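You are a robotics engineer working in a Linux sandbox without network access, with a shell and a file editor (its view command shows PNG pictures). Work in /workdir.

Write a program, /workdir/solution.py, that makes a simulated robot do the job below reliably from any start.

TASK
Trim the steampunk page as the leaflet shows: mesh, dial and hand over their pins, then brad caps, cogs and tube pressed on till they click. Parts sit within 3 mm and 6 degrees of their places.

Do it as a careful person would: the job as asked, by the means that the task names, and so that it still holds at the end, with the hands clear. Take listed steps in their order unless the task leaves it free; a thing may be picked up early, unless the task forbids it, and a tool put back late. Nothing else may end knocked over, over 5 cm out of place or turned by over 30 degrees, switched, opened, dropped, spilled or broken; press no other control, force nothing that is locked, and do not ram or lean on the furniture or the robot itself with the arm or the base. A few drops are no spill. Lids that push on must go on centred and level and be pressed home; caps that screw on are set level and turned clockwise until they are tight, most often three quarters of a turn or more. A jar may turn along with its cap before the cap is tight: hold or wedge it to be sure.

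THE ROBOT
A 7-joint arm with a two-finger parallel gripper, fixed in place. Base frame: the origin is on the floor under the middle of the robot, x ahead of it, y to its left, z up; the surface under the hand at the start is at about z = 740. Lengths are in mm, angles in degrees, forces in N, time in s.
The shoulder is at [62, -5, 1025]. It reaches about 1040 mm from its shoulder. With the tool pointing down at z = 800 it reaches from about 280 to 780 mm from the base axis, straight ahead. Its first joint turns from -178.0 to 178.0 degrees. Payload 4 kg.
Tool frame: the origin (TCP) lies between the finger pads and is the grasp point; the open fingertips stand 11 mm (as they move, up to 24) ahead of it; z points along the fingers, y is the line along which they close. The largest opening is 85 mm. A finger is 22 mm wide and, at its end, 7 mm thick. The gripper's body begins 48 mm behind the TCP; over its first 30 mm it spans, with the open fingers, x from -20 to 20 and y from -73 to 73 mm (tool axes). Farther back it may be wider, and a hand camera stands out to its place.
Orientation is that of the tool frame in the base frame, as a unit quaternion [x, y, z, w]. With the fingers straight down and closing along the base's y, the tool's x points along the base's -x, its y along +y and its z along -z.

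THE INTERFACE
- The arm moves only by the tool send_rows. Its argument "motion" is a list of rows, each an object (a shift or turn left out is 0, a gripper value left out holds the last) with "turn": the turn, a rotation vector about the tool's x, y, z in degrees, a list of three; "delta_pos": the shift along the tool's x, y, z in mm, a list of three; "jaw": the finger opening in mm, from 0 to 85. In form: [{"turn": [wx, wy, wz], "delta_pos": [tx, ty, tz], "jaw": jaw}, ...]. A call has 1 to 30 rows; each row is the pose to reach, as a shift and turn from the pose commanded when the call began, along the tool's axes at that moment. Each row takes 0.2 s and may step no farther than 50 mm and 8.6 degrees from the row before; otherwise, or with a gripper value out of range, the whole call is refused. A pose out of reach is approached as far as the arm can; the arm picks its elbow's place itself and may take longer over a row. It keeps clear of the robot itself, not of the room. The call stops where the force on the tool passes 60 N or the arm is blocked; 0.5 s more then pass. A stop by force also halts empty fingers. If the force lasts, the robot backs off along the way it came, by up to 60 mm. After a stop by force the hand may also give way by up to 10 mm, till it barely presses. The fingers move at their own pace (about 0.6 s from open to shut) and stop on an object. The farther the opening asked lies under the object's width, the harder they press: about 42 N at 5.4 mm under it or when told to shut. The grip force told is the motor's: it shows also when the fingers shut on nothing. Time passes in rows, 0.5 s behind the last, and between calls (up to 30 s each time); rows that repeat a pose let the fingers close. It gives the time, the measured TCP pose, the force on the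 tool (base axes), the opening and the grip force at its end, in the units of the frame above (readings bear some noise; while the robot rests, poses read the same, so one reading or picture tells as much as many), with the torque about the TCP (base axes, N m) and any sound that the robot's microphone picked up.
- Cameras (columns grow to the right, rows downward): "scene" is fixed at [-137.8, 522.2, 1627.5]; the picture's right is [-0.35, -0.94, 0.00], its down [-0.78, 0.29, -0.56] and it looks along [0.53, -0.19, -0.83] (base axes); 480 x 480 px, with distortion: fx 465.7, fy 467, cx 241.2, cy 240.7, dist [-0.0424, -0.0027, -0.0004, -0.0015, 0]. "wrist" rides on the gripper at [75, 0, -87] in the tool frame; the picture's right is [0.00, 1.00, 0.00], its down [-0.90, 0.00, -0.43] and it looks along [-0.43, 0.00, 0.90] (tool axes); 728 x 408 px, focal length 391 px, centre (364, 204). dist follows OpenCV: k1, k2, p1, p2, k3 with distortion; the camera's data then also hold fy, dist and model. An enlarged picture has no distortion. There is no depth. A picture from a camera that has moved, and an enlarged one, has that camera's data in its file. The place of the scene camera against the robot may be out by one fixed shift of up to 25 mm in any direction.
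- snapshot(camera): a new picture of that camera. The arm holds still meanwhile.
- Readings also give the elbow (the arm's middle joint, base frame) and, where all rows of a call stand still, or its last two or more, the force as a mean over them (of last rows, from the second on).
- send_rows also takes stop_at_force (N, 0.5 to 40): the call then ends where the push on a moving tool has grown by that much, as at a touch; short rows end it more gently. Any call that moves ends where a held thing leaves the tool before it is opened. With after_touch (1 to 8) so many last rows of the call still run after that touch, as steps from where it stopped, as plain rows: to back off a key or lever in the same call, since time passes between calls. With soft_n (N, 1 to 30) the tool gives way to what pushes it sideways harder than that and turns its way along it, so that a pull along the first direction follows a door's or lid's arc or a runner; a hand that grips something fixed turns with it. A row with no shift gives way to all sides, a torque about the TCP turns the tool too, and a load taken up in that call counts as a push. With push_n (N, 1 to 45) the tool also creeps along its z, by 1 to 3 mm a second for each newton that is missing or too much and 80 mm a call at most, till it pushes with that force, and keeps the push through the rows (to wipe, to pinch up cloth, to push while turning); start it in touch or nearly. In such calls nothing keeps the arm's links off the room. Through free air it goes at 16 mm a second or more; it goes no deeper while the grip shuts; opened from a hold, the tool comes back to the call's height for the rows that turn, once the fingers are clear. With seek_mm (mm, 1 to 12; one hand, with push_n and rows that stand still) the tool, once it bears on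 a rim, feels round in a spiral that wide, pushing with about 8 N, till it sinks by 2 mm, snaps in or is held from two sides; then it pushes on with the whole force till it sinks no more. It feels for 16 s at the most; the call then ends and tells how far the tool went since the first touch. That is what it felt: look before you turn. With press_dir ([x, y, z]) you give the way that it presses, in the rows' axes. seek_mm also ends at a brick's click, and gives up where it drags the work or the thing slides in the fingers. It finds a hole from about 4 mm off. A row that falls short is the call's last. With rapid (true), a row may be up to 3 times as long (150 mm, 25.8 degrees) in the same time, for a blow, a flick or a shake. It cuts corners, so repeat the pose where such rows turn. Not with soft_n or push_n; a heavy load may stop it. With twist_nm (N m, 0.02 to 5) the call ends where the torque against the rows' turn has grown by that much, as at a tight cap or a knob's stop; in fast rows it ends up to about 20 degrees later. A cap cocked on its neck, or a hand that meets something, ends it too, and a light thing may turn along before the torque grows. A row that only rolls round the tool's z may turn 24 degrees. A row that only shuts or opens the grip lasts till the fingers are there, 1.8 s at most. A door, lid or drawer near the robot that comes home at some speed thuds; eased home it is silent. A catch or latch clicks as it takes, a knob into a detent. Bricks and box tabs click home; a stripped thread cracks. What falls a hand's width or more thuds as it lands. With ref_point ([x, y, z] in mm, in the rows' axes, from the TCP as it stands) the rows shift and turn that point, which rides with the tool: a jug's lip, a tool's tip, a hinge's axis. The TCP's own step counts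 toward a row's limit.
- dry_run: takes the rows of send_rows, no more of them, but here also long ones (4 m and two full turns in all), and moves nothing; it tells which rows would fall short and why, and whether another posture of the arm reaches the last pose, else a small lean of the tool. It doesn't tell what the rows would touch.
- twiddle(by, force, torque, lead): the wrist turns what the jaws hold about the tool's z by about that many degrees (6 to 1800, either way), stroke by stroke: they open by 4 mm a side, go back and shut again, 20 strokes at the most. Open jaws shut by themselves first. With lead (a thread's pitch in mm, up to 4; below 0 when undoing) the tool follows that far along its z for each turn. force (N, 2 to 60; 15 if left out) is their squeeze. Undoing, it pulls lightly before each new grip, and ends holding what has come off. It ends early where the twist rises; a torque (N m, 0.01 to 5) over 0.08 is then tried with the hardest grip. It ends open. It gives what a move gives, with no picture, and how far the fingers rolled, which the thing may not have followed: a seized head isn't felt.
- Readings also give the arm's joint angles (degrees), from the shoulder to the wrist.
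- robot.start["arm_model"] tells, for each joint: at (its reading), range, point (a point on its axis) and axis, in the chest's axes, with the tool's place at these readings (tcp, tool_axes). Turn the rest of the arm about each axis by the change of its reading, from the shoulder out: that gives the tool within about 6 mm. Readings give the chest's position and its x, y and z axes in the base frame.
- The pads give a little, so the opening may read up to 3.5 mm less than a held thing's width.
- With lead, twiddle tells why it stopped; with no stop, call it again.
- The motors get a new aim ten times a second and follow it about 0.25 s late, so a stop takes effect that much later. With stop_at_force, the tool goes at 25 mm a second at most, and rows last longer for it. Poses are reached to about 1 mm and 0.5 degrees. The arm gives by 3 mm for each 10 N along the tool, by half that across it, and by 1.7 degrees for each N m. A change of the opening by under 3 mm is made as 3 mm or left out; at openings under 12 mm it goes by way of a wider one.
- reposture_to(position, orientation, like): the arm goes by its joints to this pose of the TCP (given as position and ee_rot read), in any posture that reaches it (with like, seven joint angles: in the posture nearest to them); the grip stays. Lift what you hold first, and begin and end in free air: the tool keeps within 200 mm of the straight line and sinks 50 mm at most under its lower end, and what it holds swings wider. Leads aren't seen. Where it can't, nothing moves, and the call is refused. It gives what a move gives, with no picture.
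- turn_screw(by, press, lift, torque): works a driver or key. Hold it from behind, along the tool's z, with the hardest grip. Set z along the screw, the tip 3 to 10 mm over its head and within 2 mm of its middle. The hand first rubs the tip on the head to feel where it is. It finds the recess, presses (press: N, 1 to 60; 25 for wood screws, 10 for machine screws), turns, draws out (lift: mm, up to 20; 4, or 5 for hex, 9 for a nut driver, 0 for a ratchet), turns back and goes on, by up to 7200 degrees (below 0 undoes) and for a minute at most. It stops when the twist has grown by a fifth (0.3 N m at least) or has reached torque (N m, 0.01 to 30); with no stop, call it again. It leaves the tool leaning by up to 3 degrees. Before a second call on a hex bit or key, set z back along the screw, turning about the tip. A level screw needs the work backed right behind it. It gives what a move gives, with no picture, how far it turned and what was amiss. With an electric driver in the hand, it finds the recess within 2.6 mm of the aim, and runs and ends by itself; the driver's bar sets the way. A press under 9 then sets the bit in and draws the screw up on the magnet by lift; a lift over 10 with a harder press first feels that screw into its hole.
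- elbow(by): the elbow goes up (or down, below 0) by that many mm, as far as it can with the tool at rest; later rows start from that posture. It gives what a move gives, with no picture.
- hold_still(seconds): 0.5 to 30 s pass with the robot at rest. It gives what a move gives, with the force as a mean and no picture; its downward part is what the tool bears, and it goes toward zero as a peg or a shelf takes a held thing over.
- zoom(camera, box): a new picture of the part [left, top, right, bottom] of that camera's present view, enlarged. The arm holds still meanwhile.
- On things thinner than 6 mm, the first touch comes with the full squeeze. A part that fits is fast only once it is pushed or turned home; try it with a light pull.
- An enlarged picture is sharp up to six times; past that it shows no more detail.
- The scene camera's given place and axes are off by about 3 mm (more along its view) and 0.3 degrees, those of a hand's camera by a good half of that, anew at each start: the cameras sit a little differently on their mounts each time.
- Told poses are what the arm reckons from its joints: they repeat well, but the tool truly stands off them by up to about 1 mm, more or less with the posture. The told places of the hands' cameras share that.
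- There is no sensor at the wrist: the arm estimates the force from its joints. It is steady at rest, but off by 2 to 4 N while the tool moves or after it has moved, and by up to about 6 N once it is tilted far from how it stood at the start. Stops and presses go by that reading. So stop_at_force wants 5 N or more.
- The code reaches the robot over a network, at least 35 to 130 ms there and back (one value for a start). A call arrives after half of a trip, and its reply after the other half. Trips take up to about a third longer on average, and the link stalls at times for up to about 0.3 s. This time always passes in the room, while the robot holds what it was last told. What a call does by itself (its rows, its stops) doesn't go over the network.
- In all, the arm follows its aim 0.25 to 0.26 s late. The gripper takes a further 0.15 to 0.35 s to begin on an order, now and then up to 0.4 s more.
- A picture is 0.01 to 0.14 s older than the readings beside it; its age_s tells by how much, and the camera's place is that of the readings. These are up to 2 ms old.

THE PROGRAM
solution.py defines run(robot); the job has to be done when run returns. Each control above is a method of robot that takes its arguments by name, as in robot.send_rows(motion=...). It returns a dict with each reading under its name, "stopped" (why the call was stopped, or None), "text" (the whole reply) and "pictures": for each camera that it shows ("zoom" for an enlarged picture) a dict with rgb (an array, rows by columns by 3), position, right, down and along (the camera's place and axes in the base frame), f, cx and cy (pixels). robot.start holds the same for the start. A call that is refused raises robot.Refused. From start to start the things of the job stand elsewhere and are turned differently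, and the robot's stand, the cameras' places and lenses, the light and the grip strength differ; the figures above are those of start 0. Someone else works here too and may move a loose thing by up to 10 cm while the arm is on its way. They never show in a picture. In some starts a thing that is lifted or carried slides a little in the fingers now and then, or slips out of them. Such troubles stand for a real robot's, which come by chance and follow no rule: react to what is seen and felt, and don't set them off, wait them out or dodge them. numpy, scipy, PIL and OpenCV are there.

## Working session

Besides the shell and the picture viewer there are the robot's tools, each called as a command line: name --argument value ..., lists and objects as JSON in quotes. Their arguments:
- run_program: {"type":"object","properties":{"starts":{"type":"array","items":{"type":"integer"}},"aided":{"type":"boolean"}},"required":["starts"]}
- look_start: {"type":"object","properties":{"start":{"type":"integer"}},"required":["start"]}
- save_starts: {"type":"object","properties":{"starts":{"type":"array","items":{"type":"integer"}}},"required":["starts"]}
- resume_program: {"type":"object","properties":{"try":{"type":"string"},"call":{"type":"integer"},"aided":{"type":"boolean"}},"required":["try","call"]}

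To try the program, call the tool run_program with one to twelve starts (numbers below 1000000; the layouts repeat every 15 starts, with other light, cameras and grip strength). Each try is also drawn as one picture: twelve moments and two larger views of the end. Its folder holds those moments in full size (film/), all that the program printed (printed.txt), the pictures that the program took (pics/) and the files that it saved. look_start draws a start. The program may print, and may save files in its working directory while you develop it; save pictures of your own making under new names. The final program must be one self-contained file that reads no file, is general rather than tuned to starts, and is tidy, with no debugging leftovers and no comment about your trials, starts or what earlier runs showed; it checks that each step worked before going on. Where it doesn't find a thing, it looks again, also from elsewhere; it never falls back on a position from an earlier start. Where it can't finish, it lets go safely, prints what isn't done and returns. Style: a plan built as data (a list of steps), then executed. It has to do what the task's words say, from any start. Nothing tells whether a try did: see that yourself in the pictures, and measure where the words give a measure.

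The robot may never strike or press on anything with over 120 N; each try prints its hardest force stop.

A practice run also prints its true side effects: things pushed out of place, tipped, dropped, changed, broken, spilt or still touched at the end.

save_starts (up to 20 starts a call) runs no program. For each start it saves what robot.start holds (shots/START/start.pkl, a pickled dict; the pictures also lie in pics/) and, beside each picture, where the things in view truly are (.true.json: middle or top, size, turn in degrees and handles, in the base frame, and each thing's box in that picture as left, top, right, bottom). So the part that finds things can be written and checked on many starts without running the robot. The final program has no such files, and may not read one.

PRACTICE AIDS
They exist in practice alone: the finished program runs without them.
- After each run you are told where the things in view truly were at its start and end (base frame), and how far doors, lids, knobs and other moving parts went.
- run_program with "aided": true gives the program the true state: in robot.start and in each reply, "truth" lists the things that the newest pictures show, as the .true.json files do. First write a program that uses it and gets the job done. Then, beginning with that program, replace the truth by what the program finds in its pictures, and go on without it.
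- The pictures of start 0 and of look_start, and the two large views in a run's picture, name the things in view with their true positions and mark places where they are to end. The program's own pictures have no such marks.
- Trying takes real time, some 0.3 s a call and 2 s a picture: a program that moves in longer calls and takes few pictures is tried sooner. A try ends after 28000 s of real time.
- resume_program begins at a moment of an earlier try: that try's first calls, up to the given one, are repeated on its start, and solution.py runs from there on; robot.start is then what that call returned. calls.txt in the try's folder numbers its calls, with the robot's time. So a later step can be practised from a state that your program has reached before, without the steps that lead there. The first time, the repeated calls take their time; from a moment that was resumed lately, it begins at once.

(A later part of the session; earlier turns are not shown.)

```bash
cd /workdir && cat src/a_geo.py src/c_models.py src/d_kin.py
```

```text
"""Trims the steampunk page: finds page and parts by their edges, then fits the parts one by one.

Poses are 4 x 4 matrices in mm. The page's frame has its origin in the middle of its printed face,
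x to the right, y towards its top and z up. A part's frame has its origin at the foot of its bore.
"""
import contextlib
import itertools
import math
from dataclasses import dataclass, field

import cv2
import numpy as np
from numpy.linalg import inv, norm
from scipy import ndimage
from scipy.optimize import least_squares
from scipy.spatial.transform import Rotation as Rot


class Trouble(Exception):
    """A step did not work."""


# ---------------------------------------------------------------- geometry

def pose(R=np.eye(3), t=(0, 0, 0)):
    T = np.eye(4)
    T[:3, :3], T[:3, 3] = R, t
    return T


def turn(axis, degrees):
    return Rot.from_euler(axis, degrees, degrees=True).as_matrix()


def shift(x=0, y=0, z=0):
    return pose(t=(x, y, z))


def nudge(x):
    """The pose for a shift (mm) and a rotation vector (degrees)."""
    return pose(Rot.from_rotvec(x[3:6], degrees=True).as_matrix(), x[:3])


def offset(A, B):
    """Shift and rotation vector from pose A to pose B, in A's axes."""
    D = inv(A) @ B
    return np.r_[D[:3, 3], Rot.from_matrix(D[:3, :3]).as_rotvec(degrees=True)]


def between(A, B, step):
    """Poses on the straight way from A to B, at most step mm and 7 degrees apart."""
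    x = offset(A, B)
    n = max(1, math.ceil(norm(x[:3]) / step), math.ceil(norm(x[3:]) / 7))
    return [A @ nudge(x * k / n) for k in range(1, n + 1)]


def apply(T, points):
    return np.asarray(points, float) @ T[:3, :3].T + T[:3, 3]


def unit(v):
    return v / (norm(v, axis=-1, keepdims=True) + 1e-12)


def bearing(v):
    return math.degrees(math.atan2(v[1], v[0]))


def slant(v):
    """The angle between unit vectors and straight up."""
    return np.degrees(np.arccos(np.clip(v[..., 2], -1, 1)))


def swing(a, b):
    """The least rotation that takes the unit vector a to b."""
    axis = np.cross(a, b)
    return Rot.from_rotvec(unit(axis) * math.atan2(norm(axis), a @ b)).as_matrix()


def down(yaw, tilt=0):
    """Fingers down, the hand camera looking towards yaw; tilt leans the fingers that way."""
    return turn('z', yaw) @ turn('y', -tilt) @ np.diag([-1., 1., -1.])


def polar(radius, degrees):
    a = np.radians(degrees)
    return np.stack([radius * np.cos(a), radius * np.sin(a)], -1)


def circle(radius, centre=(0, 0)):
    return polar(radius, np.arange(0, 360, 5.0)) + centre


def box(width, depth, centre=(0, 0), corner=0.0):
    out = []
    for k, sign in enumerate([(1, 1), (-1, 1), (-1, -1), (1, -1)]):
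        arc = polar(corner, 90 * k + np.linspace(0, 90, 5 if corner else 1))
        out.append(arc + np.array(sign) * (width / 2 - corner, depth / 2 - corner))
    return np.vstack(out) + centre


def spin(outline, degrees, centre=(0, 0)):
    return outline @ turn('z', degrees)[:2, :2].T + centre


def gear(teeth, tip, root, phase=0.26, wider=0.0):
    at = (np.arange(teeth)[:, None] + phase + np.array([-.26, -.12, .12, .26, .5])) * 360 / teeth
    at += np.degrees(wider / tip) * np.array([-1, -1, 1, 1, 0])
    return polar(np.array([root, tip, tip, root, root]), at).reshape(-1, 2)


def windows(spokes, inner, outer, width):
    out = []
    for k in range(spokes):
        arcs = []
        for r in (outer, inner):
            gap = np.degrees(np.arcsin(width / 2 / r))
            arcs.append(polar(r, k * 360 / spokes + np.linspace(gap, 360 / spokes - gap, 9)))
        out.append(np.vstack([arcs[0], arcs[1][::-1]]))
    return out


def skin(low, high, step):
    """Points on the faces of a box."""
    grid = np.stack(np.meshgrid(*[np.linspace(a, b, math.ceil((b - a) / step) + 1) for a, b in zip(low, high)]), -1).reshape(-1, 3)
    return grid[(np.isclose(grid, low) | np.isclose(grid, high)).any(1)]


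# ---------------------------------------------------------------- the kit

def page_shape():
    s = Shape(1.5).line(box(187, 251), 0, -1)
    s.radius = 125
    for centre, angle, nx, ny in (((-53.5, 97.45), -4, 6, 4), ((-8.5, -19.5), 7, 5, 4), ((-18.5, -100.5), -3, 7, 4)):
        s.line(spin(box(9 * nx + 1.6, 9 * ny + 1.6), angle, centre), 0, 1)
        for i in range(nx):
            for j in range(ny):
                s.line(spin(box(7.4, 7.4, (9 * i - 4.5 * (nx - 1), 9 * j - 4.5 * (ny - 1))), angle, centre), 0, -1)
    for centre, teeth, tip, root in (((50, -70), 18, 26, 22.6), ((16.4, -36.4), 13, 19, 15.6), ((44.7, -16.6), 9, 13, 10.5)):
        s.line(gear(teeth, tip, root) + centre, 0, 1)
    for centre, teeth, tip, root in (((6.5, 107.5), 10, 14, 11.3), ((74.5, 20.5), 10, 13, 10.5), ((-71.5, -46.5), 12, 16, 12.8)):
        for side in (-1, 1):
            s.line(gear(teeth, tip + 0.3 * side, root + 0.3 * side, -0.26, 0.3 * side) + centre, 0, side)
    return s


def knob(s, foot, top):
    profile = [(6.8, foot), (6.8, top - 2.6), (4, top - .75), (0, top)]
    return s.lathe(profile, [(6.8, foot + .25), (6.9, top - 4.65), (6.65, top - 2.45)])


def cog_shape(teeth, tip, root, spokes=0, inner=0, outer=0, width=0):
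    return knob(Shape(0.8).plate([gear(teeth, tip, root)] + windows(spokes, inner, outer, width), 0, 3), 3, 14).fill()


def cap_shape():
    return knob(Shape(0.6).line(circle(2.2), 0).line(circle(4), 11.25), 0, 12).fill().paint('grey', 8, 11, 4)


def hand_shape():
    arrow = np.array([(5, -2.2), (16, -1.25), (16, -3.65), (24.1, 0), (16, 3.65), (16, 1.25), (5, 2.2)])
    s = Shape(0.6).plate([arrow], 0, 2)
    return s.lathe([(6.2, 0), (6.2, 7.5), (5.7, 8)], [(6.2, 0), (6.2, 7.5), (2.55, 8)], 2.5).fill().paint('red', 0, 4)


def dial_shape():
    s = Shape(1.0).lathe([(27.5, 0), (27.5, 7), (26.5, 7.7)], [(27.5, 0), (27.5, 7)], 2.5)
    s.line(circle(24.6), 7.7, -1).line(circle(2.5), 7.7, 1).line(circle(23.05), 7.7, 1).line(circle(22.65), 7.7, -1)
    for k in range(12):
        s.line(spin(box(8.45, 1.3, (18.6, 0)), 30 * k), 7.7, 1)
    return s.plate([circle(5.9, (0, 36)), circle(2.6, (0, 36))], 0, 4.5).plate([box(4, 4, (0, 28.8))], 0, 4.5).fill()


def mesh_shape():
    holes = [box(6.6, 6.6, (9 * i, 9 * j), 1.6) for i in range(-2, 3) for j in range(-4, 5)]
    s = Shape(2.0).plate([box(47.4, 83.5)] + holes, 0, 2.4).fill()
    border = [(x, y) for x in np.linspace(-20, 20, 12) for y in (-40.5, 40.5)] + [(x, y) for x in (-22.5, 22.5) for y in range(-35, 36, 10)]
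    s.colour, s.spots = 'tan', np.c_[border, np.full(len(border), 2.4)]
    return s


def tube_shape():
    half = [(6.5, 21.6), (6.8, 21.6), (6.8, 28.5), (6.3, 29)]
    s = Shape(0.8).lathe([(r, -z) for r, z in half[::-1]] + half, [(6.55, -28.75), (6.8, -21.6), (6.8, 21.6), (6.55, 28.75)])
    return s.fill().paint('teal', -21, 21)


def spins(step, stop=360):
    return [pose(turn('z', a)) for a in np.arange(0, stop - 1e-6, step)]


@dataclass
class Pinch:
    """A way to take a part: the fingers close along x of each frame, on the points of contact."""
    width: float
    frames: list
    contact: np.ndarray
    length: float


def barrel(width, z0, z1):
    return Pinch(width, spins(10), np.c_[np.zeros((16, 2)), np.linspace(z0, z1, 16)], z1 - z0)


def faces(width, radius, z, length):
    disc = np.vstack([polar(r * radius, np.arange(0, 360, 30)) for r in (0.6, 0.9)])
    return Pinch(width, [pose(turn('y', 90)), pose(turn('y', -90))], np.c_[disc, np.full(len(disc), z)], length)


@dataclass(eq=False)
class Kind:
    name: str
    shape: Shape
    count: int
    period: float  # the turn about z after which it looks the same; 0 if it is round
    lean: float  # how far it can tilt where it rests on an edge
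    sign: tuple  # what gives it away in a survey: which map, over what radius, how full
    pinches: list
    twins: list = (np.eye(4),)  # poses in which it looks nearly the same
    tumbled: list = ()  # other ways in which it can lie
    topples: list = ((20, 0.5),)  # tilts at which it may be let go, and their costs
    lies: bool = False  # its z axis is level when it rests
    squeeze: float = 6.0  # how far under its width the fingers are told to close
    scrape: float = 0.0  # how much deeper the fingertips may go, since it is so thin

    def __post_init__(self):
        self.same = spins(self.period or 10)
        if self.lies:
            self.same += [pose(turn('x', 180)) @ S for S in self.same]
        self.rest = turn('y', 90) if self.lies else np.eye(3)
        self.points = self.shape.marks[:, :3]
        self.field = max(60, 2.3 * self.shape.radius + 20)

    def attitudes(self, rest, lean, slack=1.9):
        """The ways it may lie like that, tilted by up to lean, so close together that its rim moves by slack."""
        step = min(15, math.degrees(slack / self.shape.radius))
        full = self.period if abs(rest[2, 2]) > 0.5 else 180 if self.lies else 360
        yaws = np.linspace(0, full, max(1, math.ceil(full / step)), endpoint=False)
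        grid = np.arange(-(lean // (1.8 * step)), lean // (1.8 * step) + 1) * 1.8 * step
        tilts = [(a, b, 0) for a in grid for b in grid if math.hypot(a, b) <= lean + 1]
        return [R @ turn('z', yaw) @ rest for R in Rot.from_rotvec(tilts, degrees=True).as_matrix() for yaw in yaws]

    def nearest(self, T, like):
        """Of the poses in which it looks as at T, the one that is turned least from like."""
        T = max((T @ S for S in self.same), key=lambda U: np.trace(U[:3, :3].T @ like[:3, :3]))
        return T if self.period else pose(swing(like[:3, 2], T[:3, 2]) @ like[:3, :3], T[:3, 3])

    def upright(self, R):
        """The nearest attitude in which it rests on a flat top."""
        axis = unit(R[:, 2] * (1, 1, 0)) if self.lies else np.array([0, 0, 1.])
        return swing(R[:, 2], axis) @ R


def make_kinds():
    side, over = turn('x', 90), turn('x', 180)
    edge = Pinch(50, spins(180), np.array([(0, y, z) for y in range(-40, 41, 2) for z in (-1.5, 0, 1.5)]), 16)
    steps = [shift(x, y) for x in (-9, 0, 9) for y in (-9, 0, 9)]
    return {k.name: k for k in (
        Kind('mesh', mesh_shape(), 1, 180, 24, ('busy', 26, 0.85), [edge], steps, squeeze=4.5, scrape=2.0),
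        Kind('dial', dial_shape(), 1, 360, 24, ('busy', 26, 0.6), [barrel(55, 0.3, 7)], spins(30)),
        Kind('large cog', cog_shape(18, 27, 23.55, 6, 8, 19.65, 3.3), 1, 60, 30, ('busy', 26, 0.75),
             [barrel(13.6, 3, 11.3)], spins(20, 60)),
        Kind('middle cog', cog_shape(13, 20, 16.55, 5, 8, 13.6, 2.6), 1, 360, 42, ('busy', 19, 0.75),
             [barrel(13.6, 3, 11.3)], spins(360 / 13)),
        Kind('tube', tube_shape(), 1, 0, 28, ('teal', 22, 0.2),
             [barrel(13, -20, 20), faces(58, 6.3, 0, 7)], lies=True),
        Kind('small cog', cog_shape(9, 14, 11.25).paint('dark', 0, 3), 1, 40, 55, ('dark', 11, 0.4),
             [barrel(13.6, 3, 11.3)]),
        Kind('hand', hand_shape(), 1, 360, 45, ('red', 12, 0.12), [barrel(12.4, 0.3, 7.5), faces(8, 6, 4, 12)],
             tumbled=[side @ turn('z', -9), side.T @ turn('z', 9), over], topples=[(20, 0.4), (35, 0.8), (46, 1.4), (90, 3), (115, 3.5)]),
        Kind('cap', cap_shape(), 3, 0, 45, ('grey', 6, 0.3), [barrel(13.6, 0.3, 9.3)],
             tumbled=[side, over], topples=[(20, 0.4), (33, 0.9), (90, 3), (115, 3.5)]))}


@dataclass(eq=False)
class Thing:
    kind: Kind
    T: np.ndarray
    placed: bool = False
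    clicked: bool = False
    tried: list = field(default_factory=list)  # tool poses from which taking it failed

    @property
    def middle(self):
        return apply(self.T, self.kind.shape.middle)


# ---------------------------------------------------------------- moving

class Kinematics:
    """The arm's geometry: where the tool is for given joints, and good joints for a pose."""

    def __init__(self, start):
        m = start['arm_model']
        axes, origin = np.array(start['chest axes'], float).T, np.array(start['chest position'], float)
        self.q0 = np.radians(m['at'])
        self.limit = np.radians(m['range'])
        self.point = np.array(m['point']) @ axes.T + origin
        self.axis = np.array(m['axis']) @ axes.T
        self.axis /= norm(self.axis, axis=1)[:, None]
        self.tool = pose(Rot.from_quat(start['ee_rot']).as_matrix(), start['position'])

    def forward(self, q):
        """Tool pose, and the points and axes of the joints."""
        turns = Rot.from_rotvec(self.axis * (q - self.q0)[:, None]).as_matrix()
        R, t = np.eye(3), np.zeros(3)
        points, axes = np.empty((7, 3)), np.empty((7, 3))
        for i in range(7):
            points[i], axes[i] = R @ self.point[i] + t, R @ self.axis[i]
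            R = R @ turns[i]
            t = points[i] - R @ self.point[i]
        return pose(R, t) @ self.tool, points, axes

    def solve(self, T, q, margin=4.0, tidy=0.0):
        """Joints near q for the pose T, or None. tidy pulls the elbow upright."""
        lo, hi = self.limit[:, 0] + np.radians(margin), self.limit[:, 1] - np.radians(margin)
        lo[3] += np.radians(4)
        q = np.clip(q, lo, hi)
        for k in range(40):
            now, points, axes = self.forward(q)
            err = np.r_[(T[:3, 3] - now[:3, 3]) / 400, Rot.from_matrix(T[:3, :3] @ now[:3, :3].T).as_rotvec()]
            if np.abs(err).max() < 1e-3 and (k > 6 or not tidy):
                return q
            J = np.vstack([np.cross(axes, now[:3, 3] - points).T / 400, axes.T])
            pull = np.zeros(7)
            pull[2] = -tidy * q[2] * (k < 6)
            for _ in range(2):
                step = pull + J.T @ np.linalg.solve(J @ J.T + 1e-4 * np.eye(6), err - J @ pull)
                stuck = ((q <= lo) & (step < 0)) | ((q >= hi) & (step > 0))
                if not stuck.any():
                    break
                J[:, stuck], pull[stuck] = 0, 0
            q = np.clip(q + step * min(1, 0.5 / (np.abs(step).max() + 1e-9)), lo, hi)
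        return None

    def within(self, tools):
        """Whether the arm is long enough for these tool poses."""
        wrists = tools[:, :3, 3] - tools[:, :3, 2] * norm(self.tool[:3, 3] - self.point[5])
        joints = self.point[[1, 3, 5]]
        return norm(wrists - joints[0], axis=1) < 0.993 * norm(np.diff(joints, axis=0), axis=1).sum()

    def posture(self, T):
        """The elbow-up joints for the pose T, or None."""
        wrist = T[:3, 3] - T[:3, 2] * norm(self.tool[:3, 3] - self.point[5]) - self.point[0]
        q = np.radians([np.degrees(np.arctan2(wrist[1], wrist[0])), 35, 0, 85, 0, 60, 0])
        now = self.forward(q)[0]
        best = None
        rel = now[:3, :3].T @ T[:3, :3]
        roll = np.arctan2(rel[1, 0] - rel[0, 1], rel[0, 0] + rel[1, 1]) * np.sign(self.axis[6] @ self.tool[:3, 2])
        for r in [roll] + ([-np.sign(roll) * 3.0] if abs(roll) > 2.2 else []):
            q[6] = r
            found = self.solve(T, q.copy(), tidy=1.0)
            if found is not None and (best is None or self.strain(found) < self.strain(best)):
                best = found
        return best

    def strain(self, q):
        """How awkward a posture is: elbow swung out, joints near their ends."""
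        room = np.degrees(np.minimum(q - self.limit[:, 0], self.limit[:, 1] - q))
        return abs(np.degrees(q[2])) / 30 + np.sum(np.maximum(0, 1 - room / 25) ** 2) * 2
```

```bash
cd /workdir && cat src/f_g_ground.py src/f_h_grip.py; cat dev/hooks.py dev/x1.py
```

```text
# ---------------------------------------------------------------- the table

TABLE_TOP = 740.0  # in the base frame
TABLE, BOARD = -13.0, -4.0  # these and all further heights are in the page's frame
CRUISE = 42.0
PINS = [(40, 62, 24), (40, 98, 12), (-50, 71, 10.2), (-50, -1, 10.2), (50, -70, 10.2), (16.4, -36.4, 10.2), (44.7, -16.6, 10.2)]
FIXTURES = ([(box(620, 290), BOARD), (box(187, 251), 0)]
            + [(box(9, 184, (x, 0)), 4) for x in (-98.5, 98.5)] + [(box(124, 9, (0, y)), 4) for y in (-130.5, 130.5)]
            + [(circle(2, (x, y)), z) for x, y, z in PINS] + [(box(6, 21, (x, -88)), 11.5) for x in (-65, -27)]
            + [(box(7, 4, (x, y)), 2) for x in (-277, -239) for y in (71, 90)]
            + [(circle(2, at), 2) for at in ((167, 61), (252, 81))]
            + [(box(36, 6, (-165, y)), 4) for y in (43, 87)])


class Ground:
    """How high everything on the table stands, on a 1 mm grid of the page's frame."""
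    LOW = np.array([-750, -500])

    def __init__(self, page, leaflet, things=()):
        self.frame = inv(page)
        self.z = np.full((1200, 1500), TABLE, np.float32)
        for outline, z in FIXTURES:
            self.add(outline, z)
        for thing in things:
            for outlines, z0, z1 in thing.kind.shape.slabs:
                p = apply(self.frame @ thing.T, np.vstack([np.c_[outlines[0], np.full(len(outlines[0]), z)] for z in (z0, z1)]))
                self.add(p[:, :2], p[:, 2].max())
        left, right = np.array(leaflet, float)
        back = unit(right - left)[::-1] * (-1, 1)
        for depth in range(0, 130, 2):
            self.add(np.array([left + depth * back, right + depth * back, right + 200 * back, left + 200 * back]), TABLE + 2.1 * (depth + 2))
        self.grown = {0: self.z}

    def add(self, outline, z):
        hull = cv2.convexHull(np.round(outline - self.LOW).astype(np.int32))
        x, y, w, h = cv2.boundingRect(hull)
        patch = self.z[max(y, 0):y + h, max(x, 0):x + w]
        if patch.size:
            np.maximum(patch, cv2.fillConvexPoly(patch.copy(), hull - (max(x, 0), max(y, 0)), float(z)), out=patch)

    def clearance(self, T, points, margin=1):
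        """How far the points stay above everything at the pose or poses T, with all things taken
        to be wider by margin (mm)."""
        if margin not in self.grown:
            disc = cv2.getStructuringElement(cv2.MORPH_ELLIPSE, (2 * abs(margin) + 1,) * 2)
            self.grown[margin] = (cv2.dilate if margin > 0 else cv2.erode)(self.z, disc)
        F = np.float32(self.frame @ T)
        x, y, z = np.moveaxis(F[..., :3, :3] @ np.float32(points.T) + F[..., :3, 3:], -2, 0)
        i, j = (np.clip(v - low + 0.5, 0, n - 1).astype(int) for v, low, n in zip((x, y), self.LOW, self.z.shape[::-1]))
        return (z - self.grown[margin][j, i]).min(-1)

    def misfit(self, kind, T):
        """How far a part at the pose T would float or be sunk in."""
        return max(0, self.clearance(T, kind.points, 2), -self.clearance(T, kind.points, -2))


def spot_page(view):
    """Poses of what may be the page, a pale oblong in a rim of wood, in a view; best first."""
    cell, grid = 5, np.arange(-900, 901, 5)
    uv = view.project(np.stack(np.meshgrid(grid, grid, TABLE_TOP - TABLE), -1)[:, :, 0])
    rgb, seen = view.sample(uv) + 5, view.shows(uv)
    blue = np.log(rgb[..., 2] / rgb[..., 0])
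    pale = np.float32(np.clip((blue - np.percentile(blue[seen], 25)) / 0.25 - 0.4, 0, 1) * seen)
    scores = []
    for yaw in range(0, 180, 4):
        masks = [cv2.fillPoly(np.zeros((91, 91), np.float32), [np.round(spin(o, yaw) / cell + 45).astype(np.int32) for o in outlines], 1)
                 for outlines in ([box(177, 241)], [box(270, 310), box(200, 264)])]
        scores.append(sum(cv2.filter2D(layer, -1, m / m.sum()) for layer, m in zip((pale, seen - pale), masks)))
    best, found = np.max(scores, 0), []
    while best.max() > 1.1 and len(found) < 3:
        j, i = np.unravel_index(best.argmax(), best.shape)
        found.append(pose(turn('z', 4 * np.argmax([s[j, i] for s in scores])), (grid[i], grid[j], TABLE_TOP - TABLE)))
        cv2.circle(best, (int(i), int(j)), 30, 0, -1)
    return found


def locate_page(shape, view):
    """How well a hand camera view shows the page, and its pose."""
    found = [(0, None)]
    for guess in spot_page(view)[:1]:
        attitudes = [guess[:3, :3] @ turn('z', half + a) for half in (0, 180) for a in np.arange(-9, 10, 1.5)]
        for score, T in search(shape, [view], guess[:3, 3], attitudes, 24, 2.0)[:3]:
            T = fit(shape, [view], T, 6, spread=(20, 20, 10, 0.1, 0.1, 5))
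            found.append((agreement(shape, [view], T), T))
    return max(found, key=lambda f: f[0])


def best_twin(kind, views, T):
    return max((T @ S for S in kind.twins), key=lambda U: merit(kind.shape, views, U))


def locate_held(kind, view, T):
    """The agreement and pose of a part that was at T in the fingers and may have slid in them."""
    shape, tool = kind.shape, view.tool
    step = min(8, math.degrees(1.9 / shape.radius))
    turns = [np.arange(-(most // step), most // step + 1) * step for most in (32, 20 * (kind.period > 0))]
    attitudes = [Rot.from_rotvec(pitch * tool[:3, 1], degrees=True).as_matrix() @ T[:3, :3] @ turn('z', yaw)
                 for pitch, yaw in itertools.product(*turns)]
    found = [(0.07, fit(shape, [view], T, 1.6, spread=(1, 1, 0.5, 1, 1, 2)))]
    for score, U in search(shape, [view], apply(T, shape.middle), attitudes, 14, 0.7)[:4]:
        found.append((0, fit(shape, [view], U, 1.6, spread=(2, 2, 2, 3, 3, 3))))
    bonus, T = max(found, key=lambda f: f[0] + merit(shape, [view], f[1]))
    if kind.name == 'mesh':
        T = fit(shape, [view], best_twin(kind, [view], T), 1.0, spread=(1, 1, 0.5, 1, 1, 2))
    return agreement(shape, [view], T), T


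def locate(kind, views, centre, ground):
    """The merit and pose of a part of this kind that lies near the centre, from close views."""
    shape, found = kind.shape, []
    ways = [(0, kind.rest, 0), (0.03, kind.rest, kind.lean)]
    for doubt, rest, lean in ways + [way for R in kind.tumbled for way in ((0.06, R, 0), (0.08, R, 25))]:
        for score, T in search(shape, views, centre, kind.attitudes(rest, lean), 10, 0.7)[:3]:
            T = fit(shape, views, best_twin(kind, views, fit(shape, views, T, 1.6)), 1.0)
            options = [T]
            level = pose(kind.upright(T[:3, :3]), T[:3, 3])
            if not kind.lies and norm(offset(level, T)[3:]) < math.degrees(0.9 / shape.radius):
                level = shift(z=-ground.clearance(level, kind.points, -2)) @ level
                options.append(fit(shape, views, level, 1.6, spread=(3, 3, 0.02, 0.02, 0.02, 10)))
            for T, bonus in zip(options, (0, 0.06)):
                found.append((merit(shape, views, T) + bonus - doubt - 0.06 * min(4, max(0, ground.misfit(kind, T) - 1)), T))
    score, T = max(found, key=lambda f: f[0])
    return score, T if kind.period else T @ pose(turn('z', bearing(T[2, :2]) + 90))


def locate_seated(kind, views, seat):
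    """The agreement and pose of a part that should be at about its seat."""
    shape = kind.shape
    starts = [seat, shift(z=2) @ seat] + [T for _, T in search(shape, views, apply(seat, shape.middle), kind.attitudes(kind.rest, 0), 4, 0.7)[:2]]
    found = [fit(shape, views, best_twin(kind, views, fit(shape, views, T, 2.5)), 1.0) for T in starts]
    T = max(found, key=lambda T: merit(shape, views, T))
    return agreement(shape, views, T), kind.nearest(T, seat)


class Survey:
    """Several views joined to one picture of the table from above, 1 mm to the pixel."""
    LOW, HIGH = np.array([-600, -207]), np.array([600, 330])

    def __init__(self, views, page):
        self.views, self.page = views, page
        x, y = np.meshgrid(*(np.arange(a, b) for a, b in zip(self.LOW, self.HIGH)))
        self.x, self.y = x, y
        grid = apply(page, np.stack([x, y, np.full(x.shape, BOARD)], -1))
        self.maps = {name: np.zeros(x.shape, np.float32) for name in ('busy', 'red', 'teal', 'grey', 'dark')}
        self.inside, self.source = np.zeros(x.shape, np.float32), np.zeros(x.shape, int)
        self.tone = np.zeros(x.shape + (3,), np.float32)
        for k, view in enumerate(views):
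            uv = view.project(grid)
            rgb, inside = view.sample(uv), cv2.distanceTransform(view.shows(uv).astype(np.uint8), cv2.DIST_L2, 3)
            tone = np.log(rgb / view.wood + 0.08)
            gx, gy = np.gradient(tone, axis=(0, 1))
            xx, yy, xy = (cv2.GaussianBlur(f.sum(-1), (0, 0), 3) for f in (gx * gx, gy * gy, gx * gy))
            better = inside > np.maximum(self.inside, 3)
            for name, layer in self.maps.items():
                layer[better] = ((xx + yy) / 2 - np.hypot((xx - yy) / 2, xy) > 7e-4 if name == 'busy' else view.tint(rgb, name))[better]
            self.inside[better], self.source[better], self.tone[better] = inside[better], k, tone[better]

    def compare(self, before):
        """Leaves in the maps only what has come onto the page since that survey."""
        page = (np.abs(self.x) < 108) & (np.abs(self.y) < 140) & (self.inside > 0) & (before.inside > 0)
        tone = self.tone - np.median((self.tone - before.tone)[page], 0)
        changed = np.maximum(tone - cv2.dilate(before.tone, None), cv2.erode(before.tone, None) - tone).max(-1) > 0.1
        changed = cv2.morphologyEx(np.float32(changed & page), cv2.MORPH_CLOSE, np.ones((7, 7)))
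        self.maps = {name: changed.copy() for name in self.maps}

    def blank(self, outline):
        hull = cv2.convexHull(np.round(outline - self.LOW).astype(np.int32))
        for layer in self.maps.values():
            cv2.fillConvexPoly(layer, hull, 0)

    def explain(self, thing):
        """Takes a thing that is known out of the maps."""
        i = np.clip(np.round(apply(inv(self.page), thing.middle)[:2] - self.LOW).astype(int), 0, self.HIGH - self.LOW - 1)
        view = self.views[self.source[i[1], i[0]]]
        seen = view.cast(view.project(apply(thing.T, thing.kind.points)), self.page[2, 3] + BOARD)
        self.blank(apply(inv(self.page), seen)[:, :2])

    def leaflet(self):
        """The two ends of the leaflet's foot; the leaflet is taken out of the maps."""
        pale = (self.maps['grey'] > 0.3) & (self.maps['teal'] < 0.3) & (self.y > 140)
        labels, n = ndimage.label(pale)
        spans = [(s[1].stop - s[1].start, k + 1) for k, s in enumerate(ndimage.find_objects(labels))]
        mask = np.isin(labels, [k for span, k in spans if span > 70])
        columns = np.flatnonzero(mask.any(0))
        if not len(columns):
            return [(-330, 240), (330, 240)]
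        foot = np.c_[columns, mask[:, columns].argmax(0)] + self.LOW
        lines = [(np.abs(d - at) < 2, angle, at) for angle in np.arange(-35, 35, 0.5)
                 for d in [foot @ polar(1, angle + 90)] for at in np.percentile(d, (3, 15, 30))]
        on, angle, at = max(lines, key=lambda line: line[0].sum())
        along = foot[on] @ polar(1, angle)
        unseen = max(0, 420 - np.ptp(along))
        ends = along.min() - 8 - unseen * (angle < 4), along.max() + 8 + unseen * (angle > -4)
        left, right, left_back, right_back = (polar(s, angle) + polar(at + d, angle + 90) for d in (-1, 300) for s in ends)
        self.blank(np.array([left, right, left_back, right_back]))
        return [left, right]

    def seek(self, kind, ground, sure=0.9):
        """What may be parts of this kind, each with its score; best first."""
        name, radius, full = kind.sign
        disc = cv2.getStructuringElement(cv2.MORPH_ELLIPSE, (2 * radius + 1,) * 2).astype(np.float32)
        share = cv2.filter2D(self.maps[name], -1, disc / disc.sum())
        if name == 'grey':
            share *= cv2.blur(self.maps['busy'], (13, 13)) > 0.5
        share = cv2.GaussianBlur(share, (0, 0), radius / 5)
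        flat = [R for rest in [kind.rest, *kind.tumbled] for R in kind.attitudes(rest, 0, 2.4)]
        found = []
        while share.max() > sure * full and len(found) < 200:
            j, i = np.unravel_index(share.argmax(), share.shape)
            cv2.circle(share, (int(i), int(j)), 11, 0, -1)
            spot = apply(self.page, (*(self.LOW + (i, j)), BOARD))
            view = self.views[self.source[j, i]]
            height = -ground.clearance(shift(*spot), skin((-6, -6, 0), (6, 6, 0), 6), -2) + (kind.rest @ kind.shape.middle)[2] + 7 * kind.lies
            centre = view.cast(view.project(spot), spot[2] + height)
            found.append(search(kind.shape, [view], centre, flat, 10, 1.0)[0] + (view,))
        found.sort(key=lambda f: -f[0])
        tilted = kind.attitudes(kind.rest, kind.lean, 3.0)
        for k, (score, T, view) in enumerate(found[:6]):
            if score < 0.45:
                other, U = search(kind.shape, [view], apply(T, kind.shape.middle), tilted, 8, 1.0)[0]
                if other - 0.03 > score:
                    found[k] = other - 0.03, U, view
        apart = []
        for score, T, view in sorted(found, key=lambda f: -f[0]):
            thing = Thing(kind, T)
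            if all(norm(thing.middle - other.middle) > 1.3 * kind.shape.radius for _, other in apart):
                apart.append((score, thing))
        return apart


# ---------------------------------------------------------------- choosing a grip

STEEPEST = 62  # how far the hand may lean, in degrees


@dataclass
class Grip:
    hold: np.ndarray  # the tool's pose in the part's frame
    width: float
    opening: float
    seat: np.ndarray


def holds(pinch):
    """Tool poses in the part's frame for this pinch, and how poor each hold is."""
    tip, centre = fingertip(pinch.width), pinch.contact.mean(0)
    across = np.array([[0, 1, 0], [1, 0, 0], [0, 0, -1.]])
    poses, costs = [], []
    for pitch, side, depth in itertools.product(range(0, 360, 10), (0, -3.5, 3.5, -7, 7, -10, 10, -11.3, 11.3), np.arange(-2, 9.1, 0.7)):
        R = turn('x', pitch) @ across
        x, y, z = ((pinch.contact - centre) @ pinch.frames[0][:3, :3] @ R + (side, 0, -depth)).T
        covered = pinch.length * np.clip(np.minimum(11 - np.abs(x), -z) / 2.5, 0, 1).mean()
        if covered > 1.2:
            poses.append(pose(R, -R @ (side, 0, tip - depth)))
            costs.append(4 / covered + 0.03 * abs(side))
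    anchors = np.array([pose(F[:3, :3], centre) for F in pinch.frames])
    return (anchors[:, None] @ np.array(poses)).reshape(-1, 4, 4), np.tile(costs, len(anchors))


def lean_cost(tools, weight):
    lean = slant(-tools[..., :3, 2])
    return np.where(lean < STEEPEST, weight * (lean / 30) ** 2, np.inf)


def fouling_cost(kind, width, hold):
    """The cost of the fingers coming near those pieces of the part that they are not to touch."""
    x, y, z = np.moveaxis(np.float32(kind.points - hold[:, None, :3, 3]) @ np.float32(hold[:, :3, :3]), -1, 0)
    gap = np.where(np.abs(y) > width / 2 + 0.8, np.maximum(z - fingertip(width), np.abs(x) - 11.5), 9).min(1)
    return np.where(gap > 0.3, 0.4 * np.maximum(0, 1.3 - gap), np.inf)


def room_cost(ground, tools, width, opening, least):
    """The cost of the hand coming near anything at these poses and on its way in."""
    points = hand_points(width, opening)
    room = ground.clearance(tools, points)
    cost = np.where(room > least, np.where(least > 0, 0.4, 0.15) * np.maximum(0, 1.2 - room), np.inf)
    ok = np.isfinite(cost)
    for back in (5, 12):
        cost[ok] += np.where(ground.clearance(tools[ok] @ shift(z=-back), points) > 0, 0, np.inf)
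    cost[ok] += 0.7 * (ground.clearance(tools[ok], points, 3) < np.minimum(room[ok], 0) - 0.5)
    cost[ok] += 2.0 * (ground.clearance(tools[ok], BODY, 8) < 6)
    return cost


def choose_grip(thing, seats, ground, kin, limit):
    """The easiest grip by which the thing can be taken where it lies and set down at one of the
    seats, which are (pose, cost, drop allowed); None if none costs less than limit."""
    kind, best = thing.kind, None
    places, extra, drops = map(np.array, zip(*seats))
    downs, known = -places[:, 2, :3], {}

    def reach_cost(tool):
        key = tuple(np.round(np.r_[8 * tool[:3, :3].ravel(), tool[:3, 3] / 25]))
        if key not in known:
            q = kin.posture(tool)
            known[key] = np.inf if q is None or kin.solve(shift(z=55) @ tool, q) is None else 0.4 * kin.strain(q)
        return known[key]

    for pinch in kind.pinches:
        hold, cost = holds(pinch)
        tools = thing.T @ hold
        cost = np.where(kin.within(tools) & kin.within(shift(z=55) @ tools), cost + lean_cost(tools, 0.4), np.inf)
        for T in thing.tried:
            cost += 0.8 * (np.einsum('nij,ij->n', tools[:, :3, :3], T[:3, :3]) > 2.75)
        lean = np.degrees(np.arccos(np.clip(hold[:, :3, 2] @ downs.T, -1, 1)))
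        at_seat = np.where(lean < STEEPEST, 0.7 * (lean / 30) ** 2, np.inf) + extra
        bound = cost + at_seat.min(1)
        order = np.argsort(bound)
        for batch in np.array_split(order, math.ceil(len(order) / 400)):
            if bound[batch[0]] >= limit:
                break
            sofar = cost[batch] + fouling_cost(kind, pinch.width, hold[batch])
            batch, sofar = batch[sofar < limit], sofar[sofar < limit]
            openings = np.array([11, 6]) + pinch.width
            rooms = np.array([room_cost(ground, tools[batch], pinch.width, o, 0.3 - kind.scrape) + 0.6 * k for k, o in enumerate(openings)])
            sofar = sofar + rooms.min(0)
            for k in np.argsort(sofar + at_seat[batch].min(1)):
                i = batch[k]
                if sofar[k] + at_seat[i].min() >= limit:
                    break
                spent = sofar[k] + reach_cost(tools[i])
                near = np.flatnonzero(spent + at_seat[i] < limit)
                totals = spent + at_seat[i, near] + room_cost(ground, places[near] @ hold[i], pinch.width, pinch.width + 6, -drops[near])
                for j in np.argsort(totals)[:12]:
                    if totals[j] < limit:
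                        total = totals[j] + reach_cost(places[near[j]] @ hold[i])
                        if total < limit:
                            limit, best = total - 0.08, Grip(hold[i], pinch.width, openings[rooms[:, k].argmin()], places[near[j]])
    print('   grip cost %.2f' % limit, best and (slant(-(thing.T @ best.hold)[:3, 2]).round(), slant(-(best.seat @ best.hold)[:3, 2]).round(), best.opening, apply(inv(best.hold), kind.pinches[0].contact.mean(0)).round(1) - (0, 0, fingertip(best.width)), ground.clearance(thing.T @ best.hold, hand_points(best.width)).round(1), ground.clearance(best.seat @ best.hold, hand_points(best.width)).round(1)))  #DEV
    return best




import pickle, time, traceback
np.set_printoptions(suppress=True, precision=2, linewidth=200)
class Tape:
    def __init__(s, robot):
        s.robot, s.start, s.Refused, s.log = robot, robot.start, robot.Refused, []
        s.truth = {}
        s.see(robot.start)
    def see(s, r):
        if r.get('truth'): s.last_truth = r['truth']
    def __getattr__(s, name):
        def call(**kw):
            try:
                r = getattr(s.robot, name)(**kw)
            except s.Refused as e:
                s.log.append((name, kw, 'refused: %s' % e)); print('REFUSED', name, e); raise
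            s.log.append((name, kw, r)); s.see(r)
            return r
        return call
    def save(s):
        def pack(r):
            if isinstance(r, dict) and r.get('pictures'):
                r = dict(r, pictures={k: dict(p, rgb=cv2.imencode('.png', p['rgb'])[1]) for k, p in r['pictures'].items()})
            return r
        pickle.dump((pack(s.start), [(n, k, pack(r)) for n, k, r in s.log]), open('tape.pkl', 'wb'))
import builtins
_log = []
import re
def print(*a, end='\n'):
    _log.append(re.sub(r' +', ' ', re.sub(r'np.(float|int)\d\d|array', '', ' '.join(map(str, a)))) + end)
    open('log.txt', 'w').write(''.join(_log))
def _true(self):
    t = [t for t in self.robot.last_truth if 'red watch' in t['name']][0]
    return '%.0f/%.0f' % (t['yaw'] - bearing(self.page[:3, 0]), t['tilt'])
def trial(self, place):
    arm, seat = self.arm, self.seat(place)
    rng = np.random.default_rng(len(_log))
    self.check(place, 3, 50)
    hub = self.fitted[place].T[:2, 3]
    for k in range(10):
        goal = 30 + rng.choice([-1, 1]) * rng.uniform(2, 6)
        gap, dz = [(7.8, 0.2), (9, 0.2), (12.1, 0.2), (7.8, -0.8), (9, -0.8)][k % 5]
        yaw = bearing(self.page[:3, 0]) + goal
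        at = self.upright_tool((*(hub + polar(20, yaw)), seat[2, 3] + dz), yaw)
        out = [_true(self)]
        if k == 0: self.travel(self.above(at), 28)
        arm.line(shift(z=14) @ at, jaw=28)
        stop = arm.line(at, 2); out.append(_true(self))
        arm.jaws(gap); out.append(_true(self)); w = arm.width; e = offset(at, arm.T)[:3].round(1); f = arm.reply['contact_force']
        if k % 2: arm.jaws(18); out.append('o' + _true(self))
        arm.line(shift(z=10) @ arm.aim, 2); out.append('u' + _true(self))
        print('goal %.1f gap %.1f dz %.1f' % (goal, gap, dz), out, w, e, f, stop)
    self.rise()
Fitter.trial = trial
P = PLAN[:]
PLAN[:] = [P[1], P[2], ('trial', HAND), P[4], ('trial', HAND), ('trial', HAND)]
```

View /workdir/start0/pics/000_scene.png

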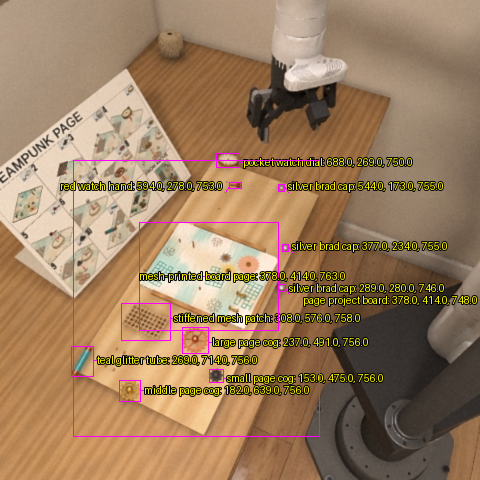

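```bash
cd /workdir && ls runs | tail -12 && grep -h "^goal\|==" runs/018_*/log.txt | cut -c1-170
```

```text
014_start13
014_start5
015_start11
015_start5
016_start34
016_start36
016_start39
016_start42
017_start36
017_start39
018_start34
018_start36
== attach dial 44.3 3
== attach hand 122.9 15
== trial hand 174.1 19
goal 34.8 gap 7.8 dz 0.2 ['31/0', '31/0', '32/0', 'u32/0'] 7.9 [-0.2 -0. 0.1] [1.4, -0.7, 1.4] None
goal 35.8 gap 9.0 dz 0.2 ['32/0', '32/0', '33/0', 'o33/0', 'u33/0'] 7.9 [-0.1 0.2 -0.1] [0.3, -1.4, -0.3] None
goal 25.2 gap 12.1 dz 0.2 ['33/0', '33/0', '32/0', 'u31/0'] 12.1 [-0. -0.2 0.4] [1.1, -1.3, 0.1] None
goal 24.3 gap 7.8 dz -0.8 ['31/0', '31/0', '27/0', 'o26/0', 'u26/0'] 7.9 [ 0.1 0.1 -0.3] [0.5, -0.4, 2.2] None
goal 33.4 gap 9.0 dz -0.8 ['26/0', '26/0', '29/0', 'u29/0'] 8.4 [-0. -0.4 -0.4] [0.4, -2.0, 0.8] None
goal 25.6 gap 7.8 dz 0.2 ['29/0', '29/0', '28/0', 'o28/0', 'u28/0'] 8.8 [ 0. -0. 0.1] [1.2, -1.8, 1.0] None
goal 32.4 gap 9.0 dz 0.2 ['28/0', '28/0', '32/0', 'u32/0'] 9.2 [-0.1 0.3 -0.5] [1.0, -1.6, 1.0] None
goal 32.4 gap 12.1 dz 0.2 ['32/0', '32/0', '32/0', 'o32/0', 'u32/0'] 12.3 [ 0.3 -0.1 0.3] [0.6, -0.6, 1.1] None
goal 27.8 gap 7.8 dz -0.8 ['32/0', '32/0', '27/0', 'u25/0'] 6.8 [-0.3 -0.2 -0.5] [2.6, -1.3, 1.4] None
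goal 32.2 gap 9.0 dz -0.8 ['25/0', '25/0', '26/0', 'o27/0', 'u27/0'] 9.7 [ 0.1 -0.3 -0.5] [0.8, 0.0, 1.7] None
== attach cap 255.2 20
== trial hand 312.6 23
goal 34.1 gap 7.8 dz 0.2 ['27/0', '27/0', '29/0', 'u29/0'] 8.8 [-0.3 -0.4 -0. ] [0.0, -0.7, 0.1] None
goal 25.0 gap 9.0 dz 0.2 ['29/0', '29/0', '29/0', 'o29/0', 'u29/0'] 9.2 [ 0.2 -0. 0.4] [0.9, -2.0, 0.5] None
goal 27.2 gap 12.1 dz 0.2 ['29/0', '29/0', '29/0', 'u29/0'] 12.3 [ 0.2 -0.2 -0. ] [1.8, -0.3, 2.0] None
goal 32.2 gap 7.8 dz -0.8 ['29/0', '29/0', '32/0', 'o29/0', 'u29/0'] 6.8 [-0.5 0. -0.3] [2.1, -0.4, 4.0] None
goal 32.8 gap 9.0 dz -0.8 ['29/0', '29/0', '30/0', 'u30/0'] 9.9 [-0.4 0.1 -0.6] [2.3, -1.2, 2.0] None
goal 34.4 gap 7.8 dz 0.2 ['30/0', '30/0', '31/2', 'o31/0', 'u31/0'] 7.9 [-0.1 0.2 -0.6] [0.4, -1.0, 1.1] None
goal 24.8 gap 9.0 dz 0.2 ['31/0', '31/0', '30/0', 'u30/0'] 9.9 [0.4 0.4 0.4] [-0.9, -1.1, 1.4] None
goal 26.5 gap 12.1 dz 0.2 ['30/0', '30/0', '30/0', 'o30/0', 'u30/0'] 12.1 [ 0.3 -0.4 0.1] [-0.1, -0.8, 0.5] None
goal 25.4 gap 7.8 dz -0.8 ['30/0', '30/0', '27/0', 'u25/0'] 7.7 [-0.2 0.3 -0.5] [0.7, -0.9, 3.3] None
goal 24.4 gap 9.0 dz -0.8 ['25/0', '25/0', '25/0', 'o25/0', 'u25/0'] 9.7 [-0.4 -0.3 -0.4] [1.2, -0.4, 1.0] None
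== trial hand 393.7 24
goal 32.2 gap 7.8 dz 0.2 ['25/0', '25/0', '29/2', 'u29/0'] 7.7 [-0.5 0.2 -0.5] [1.4, -1.1, 0.9] None
goal 25.5 gap 9.0 dz 0.2 ['29/0', '29/0', '26/0', 'o29/0', 'u29/0'] 8.8 [-0.4 -0.3 0.4] [0.3, -0.7, 0.9] None
goal 26.6 gap 12.1 dz 0.2 ['29/0', '29/0', '29/0', 'u29/0'] 12.1 [0.1 0.3 0.5] [1.2, -1.0, 1.2] None
goal 27.0 gap 7.8 dz -0.8 ['29/0', '29/0', '26/0', 'o29/0', 'u29/0'] 7.9 [-0.1 -0.2 -0.4] [0.5, -1.1, 2.4] None
goal 26.4 gap 9.0 dz -0.8 ['29/0', '29/0', '30/0', 'u29/0'] 9.9 [ 0.2 -0. -0.4] [0.4, -1.4, 1.3] None
goal 33.5 gap 7.8 dz 0.2 ['29/0', '29/0', '31/0', 'o31/0', 'u31/0'] 7.7 [-0.2 -0.2 0.1] [0.9, -0.5, 0.2] None
goal 34.0 gap 9.0 dz 0.2 ['31/0', '31/0', '31/0', 'u31/0'] 9.7 [0.1 0.2 0.3] [0.4, -0.6, 1.2] None
goal 34.3 gap 12.1 dz 0.2 ['31/0', '31/0', '31/0', 'o31/0', 'u31/0'] 11.7 [ 0.1 -0.1 0.5] [1.0, -1.1, 1.5] None
goal 33.6 gap 7.8 dz -0.8 ['31/0', '31/0', '33/0', 'u30/0'] 7.3 [-0.3 0.5 -0.3] [1.6, -1.2, 2.0] None
goal 34.1 gap 9.0 dz -0.8 ['30/0', '29/0', '32/0', 'o29/0', 'u29/0'] 8.4 [-0.2 -0.1 -0.2] [1.2, -1.0, 2.6] None
== final 474.9 24
== attach dial 32.2 3
== attach hand 103.9 15
== trial hand 149.0 20
goal 24.5 gap 7.8 dz 0.2 ['30/0', '30/0', '28/0', 'u27/0'] 7.6 [-0.1 0.5 -0.1] [-0.4, -1.8, -1.3] None
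goal 27.0 gap 9.0 dz 0.2 ['27/0', '27/0', '26/0', 'o26/0', 'u26/0'] 9.4 [-0.1 0.2 -0.1] [0.0, -1.3, 0.6] None
goal 26.1 gap 12.1 dz 0.2 ['26/0', '26/0', '26/0', 'u26/0'] 11.9 [ 0.3 -0.1 0. ] [-0.4, 0.3, 0.0] None
goal 35.2 gap 7.8 dz -0.8 ['26/0', '26/0', '34/0', 'o36/0', 'u36/0'] 8.3 [-0.2 0.3 -1. ] [0.4, -0.3, 2.0] None
goal 24.4 gap 9.0 dz -0.8 ['36/0', '36/0', '28/0', 'u24/0'] 8.6 [-0.3 0.2 -1. ] [0.2, 1.0, 2.6] None
goal 34.1 gap 7.8 dz 0.2 ['24/0', '24/0', '33/0', 'o30/0', 'u30/0'] 7.6 [0. 0. 0.] [-2.3, 1.3, 0.5] None
goal 35.6 gap 9.0 dz 0.2 ['30/0', '30/0', '31/0', 'u31/0'] 9.4 [-0.4 0.2 -0.1] [0.6, 1.2, 0.4] None
goal 34.7 gap 12.1 dz 0.2 ['31/0', '31/0', '31/0', 'o31/0', 'u31/0'] 12.2 [-0.1 0.2 0. ] [-0.4, -0.7, -0.6] None
goal 27.3 gap 7.8 dz -0.8 ['31/0', '31/0', '29/0', 'u28/0'] 8.3 [-0.1 -0. -1.1] [0.7, 0.1, 0.8] None
goal 35.5 gap 9.0 dz -0.8 ['28/0', '29/0', '29/0', 'o29/0', 'u29/0'] 9.7 [-0.3 -0.6 -0.9] [-0.5, -1.9, 1.4] None
== attach cap 232.4 20
== trial hand 299.6 22
goal 32.5 gap 7.8 dz 0.2 ['29/0', '29/0', '30/2', 'u30/0'] 7.2 [ 0.4 0. -0.6] [0.9, -0.3, 0.1] None
goal 25.9 gap 9.0 dz 0.2 ['30/0', '30/0', '29/2', 'o18/0', 'u18/0'] 8.6 [ 0.2 -0.2 -0.9] [-0.2, -0.1, 0.2] None
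goal 34.4 gap 12.1 dz 0.2 ['18/0', '18/0', '26/0', 'u26/0'] 11.5 [0.1 0.1 0. ] [-0.5, 0.4, 0.1] None
goal 26.3 gap 7.8 dz -0.8 ['26/0', '26/0', '24/0', 'o25/0', 'u25/0'] 7.2 [-0.2 0.1 -1. ] [-1.1, 2.2, 1.4] None
goal 33.4 gap 9.0 dz -0.8 ['25/0', '25/0', '30/0', 'u30/0'] 8.6 [-0.4 0.3 -1.1] [1.2, 0.4, -0.4] None
goal 27.6 gap 7.8 dz 0.2 ['30/0', '30/0', '27/0', 'o27/0', 'u27/0'] 7.6 [-0.1 -0.5 -0.1] [-1.4, -0.1, 0.2] None
goal 27.1 gap 9.0 dz 0.2 ['27/0', '27/0', '27/0', 'u27/0'] 9.4 [-0.1 -0.2 0. ] [-0.7, 0.2, -0.5] None
goal 32.0 gap 12.1 dz 0.2 ['27/0', '27/0', '27/0', 'o27/0', 'u27/0'] 12.2 [-0.1 -0.2 0. ] [0.7, -1.5, 1.1] None
goal 35.4 gap 7.8 dz -0.8 ['27/0', '27/0', '30/0', 'u30/0'] 8.6 [-0.3 0.4 -1.1] [-0.8, -0.2, 1.1] None
goal 35.9 gap 9.0 dz -0.8 ['30/0', '30/0', '30/0', 'o30/0', 'u30/0'] 9.7 [-0.8 -0.3 -1. ] [0.6, -1.1, 2.5] None
== trial hand 382.5 23
goal 27.7 gap 7.8 dz 0.2 ['30/0', '30/0', '30/0', 'u30/0'] 8.3 [-0.5 -0.1 0. ] [-1.4, 0.1, -2.1] None
goal 35.7 gap 9.0 dz 0.2 ['30/0', '30/0', '40/0', 'o43/0', 'u43/0'] 8.6 [-0.4 0.3 0.1] [-0.2, -0.4, 0.1] None
goal 27.7 gap 12.1 dz 0.2 ['43/0', '43/0', '37/0', 'u37/0'] 11.5 [ 0.1 -0. 0. ] [-1.2, 0.2, -0.4] None
goal 27.5 gap 7.8 dz -0.8 ['37/0', '37/0', '29/0', 'o29/0', 'u29/0'] 6.8 [-0.2 0.5 -1. ] [0.3, -0.2, 1.7] None
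goal 26.5 gap 9.0 dz -0.8 ['29/0', '29/1', '29/0', 'u27/0'] 7.9 [-0. -0. -0.9] [0.5, 0.4, 0.2] None
goal 27.6 gap 7.8 dz 0.2 ['27/0', '27/0', '28/0', 'o29/0', 'u29/0'] 7.9 [0.1 0.1 0. ] [0.4, 0.0, -0.9] None
goal 34.0 gap 9.0 dz 0.2 ['29/0', '29/0', '32/0', 'u32/0'] 8.3 [ 0.1 -0.1 0. ] [-0.5, -0.7, 0.1] None
goal 34.5 gap 12.1 dz 0.2 ['32/0', '32/0', '32/0', 'o32/0', 'u32/0'] 12.2 [ 0.1 0.3 -0.4] [-1.5, 0.1, 0.0] None
goal 27.8 gap 7.8 dz -0.8 ['32/0', '32/0', '32/0', 'u31/0'] 8.6 [ 0.5 0.2 -1. ] [-0.8, -1.6, 0.5] None
goal 24.2 gap 9.0 dz -0.8 ['31/0', '29/0', '26/0', 'o29/1', 'u29/0'] 9.7 [ 0.2 0.1 -0.9] [-1.1, -1.0, -0.5] None
== final 464.8 23
```

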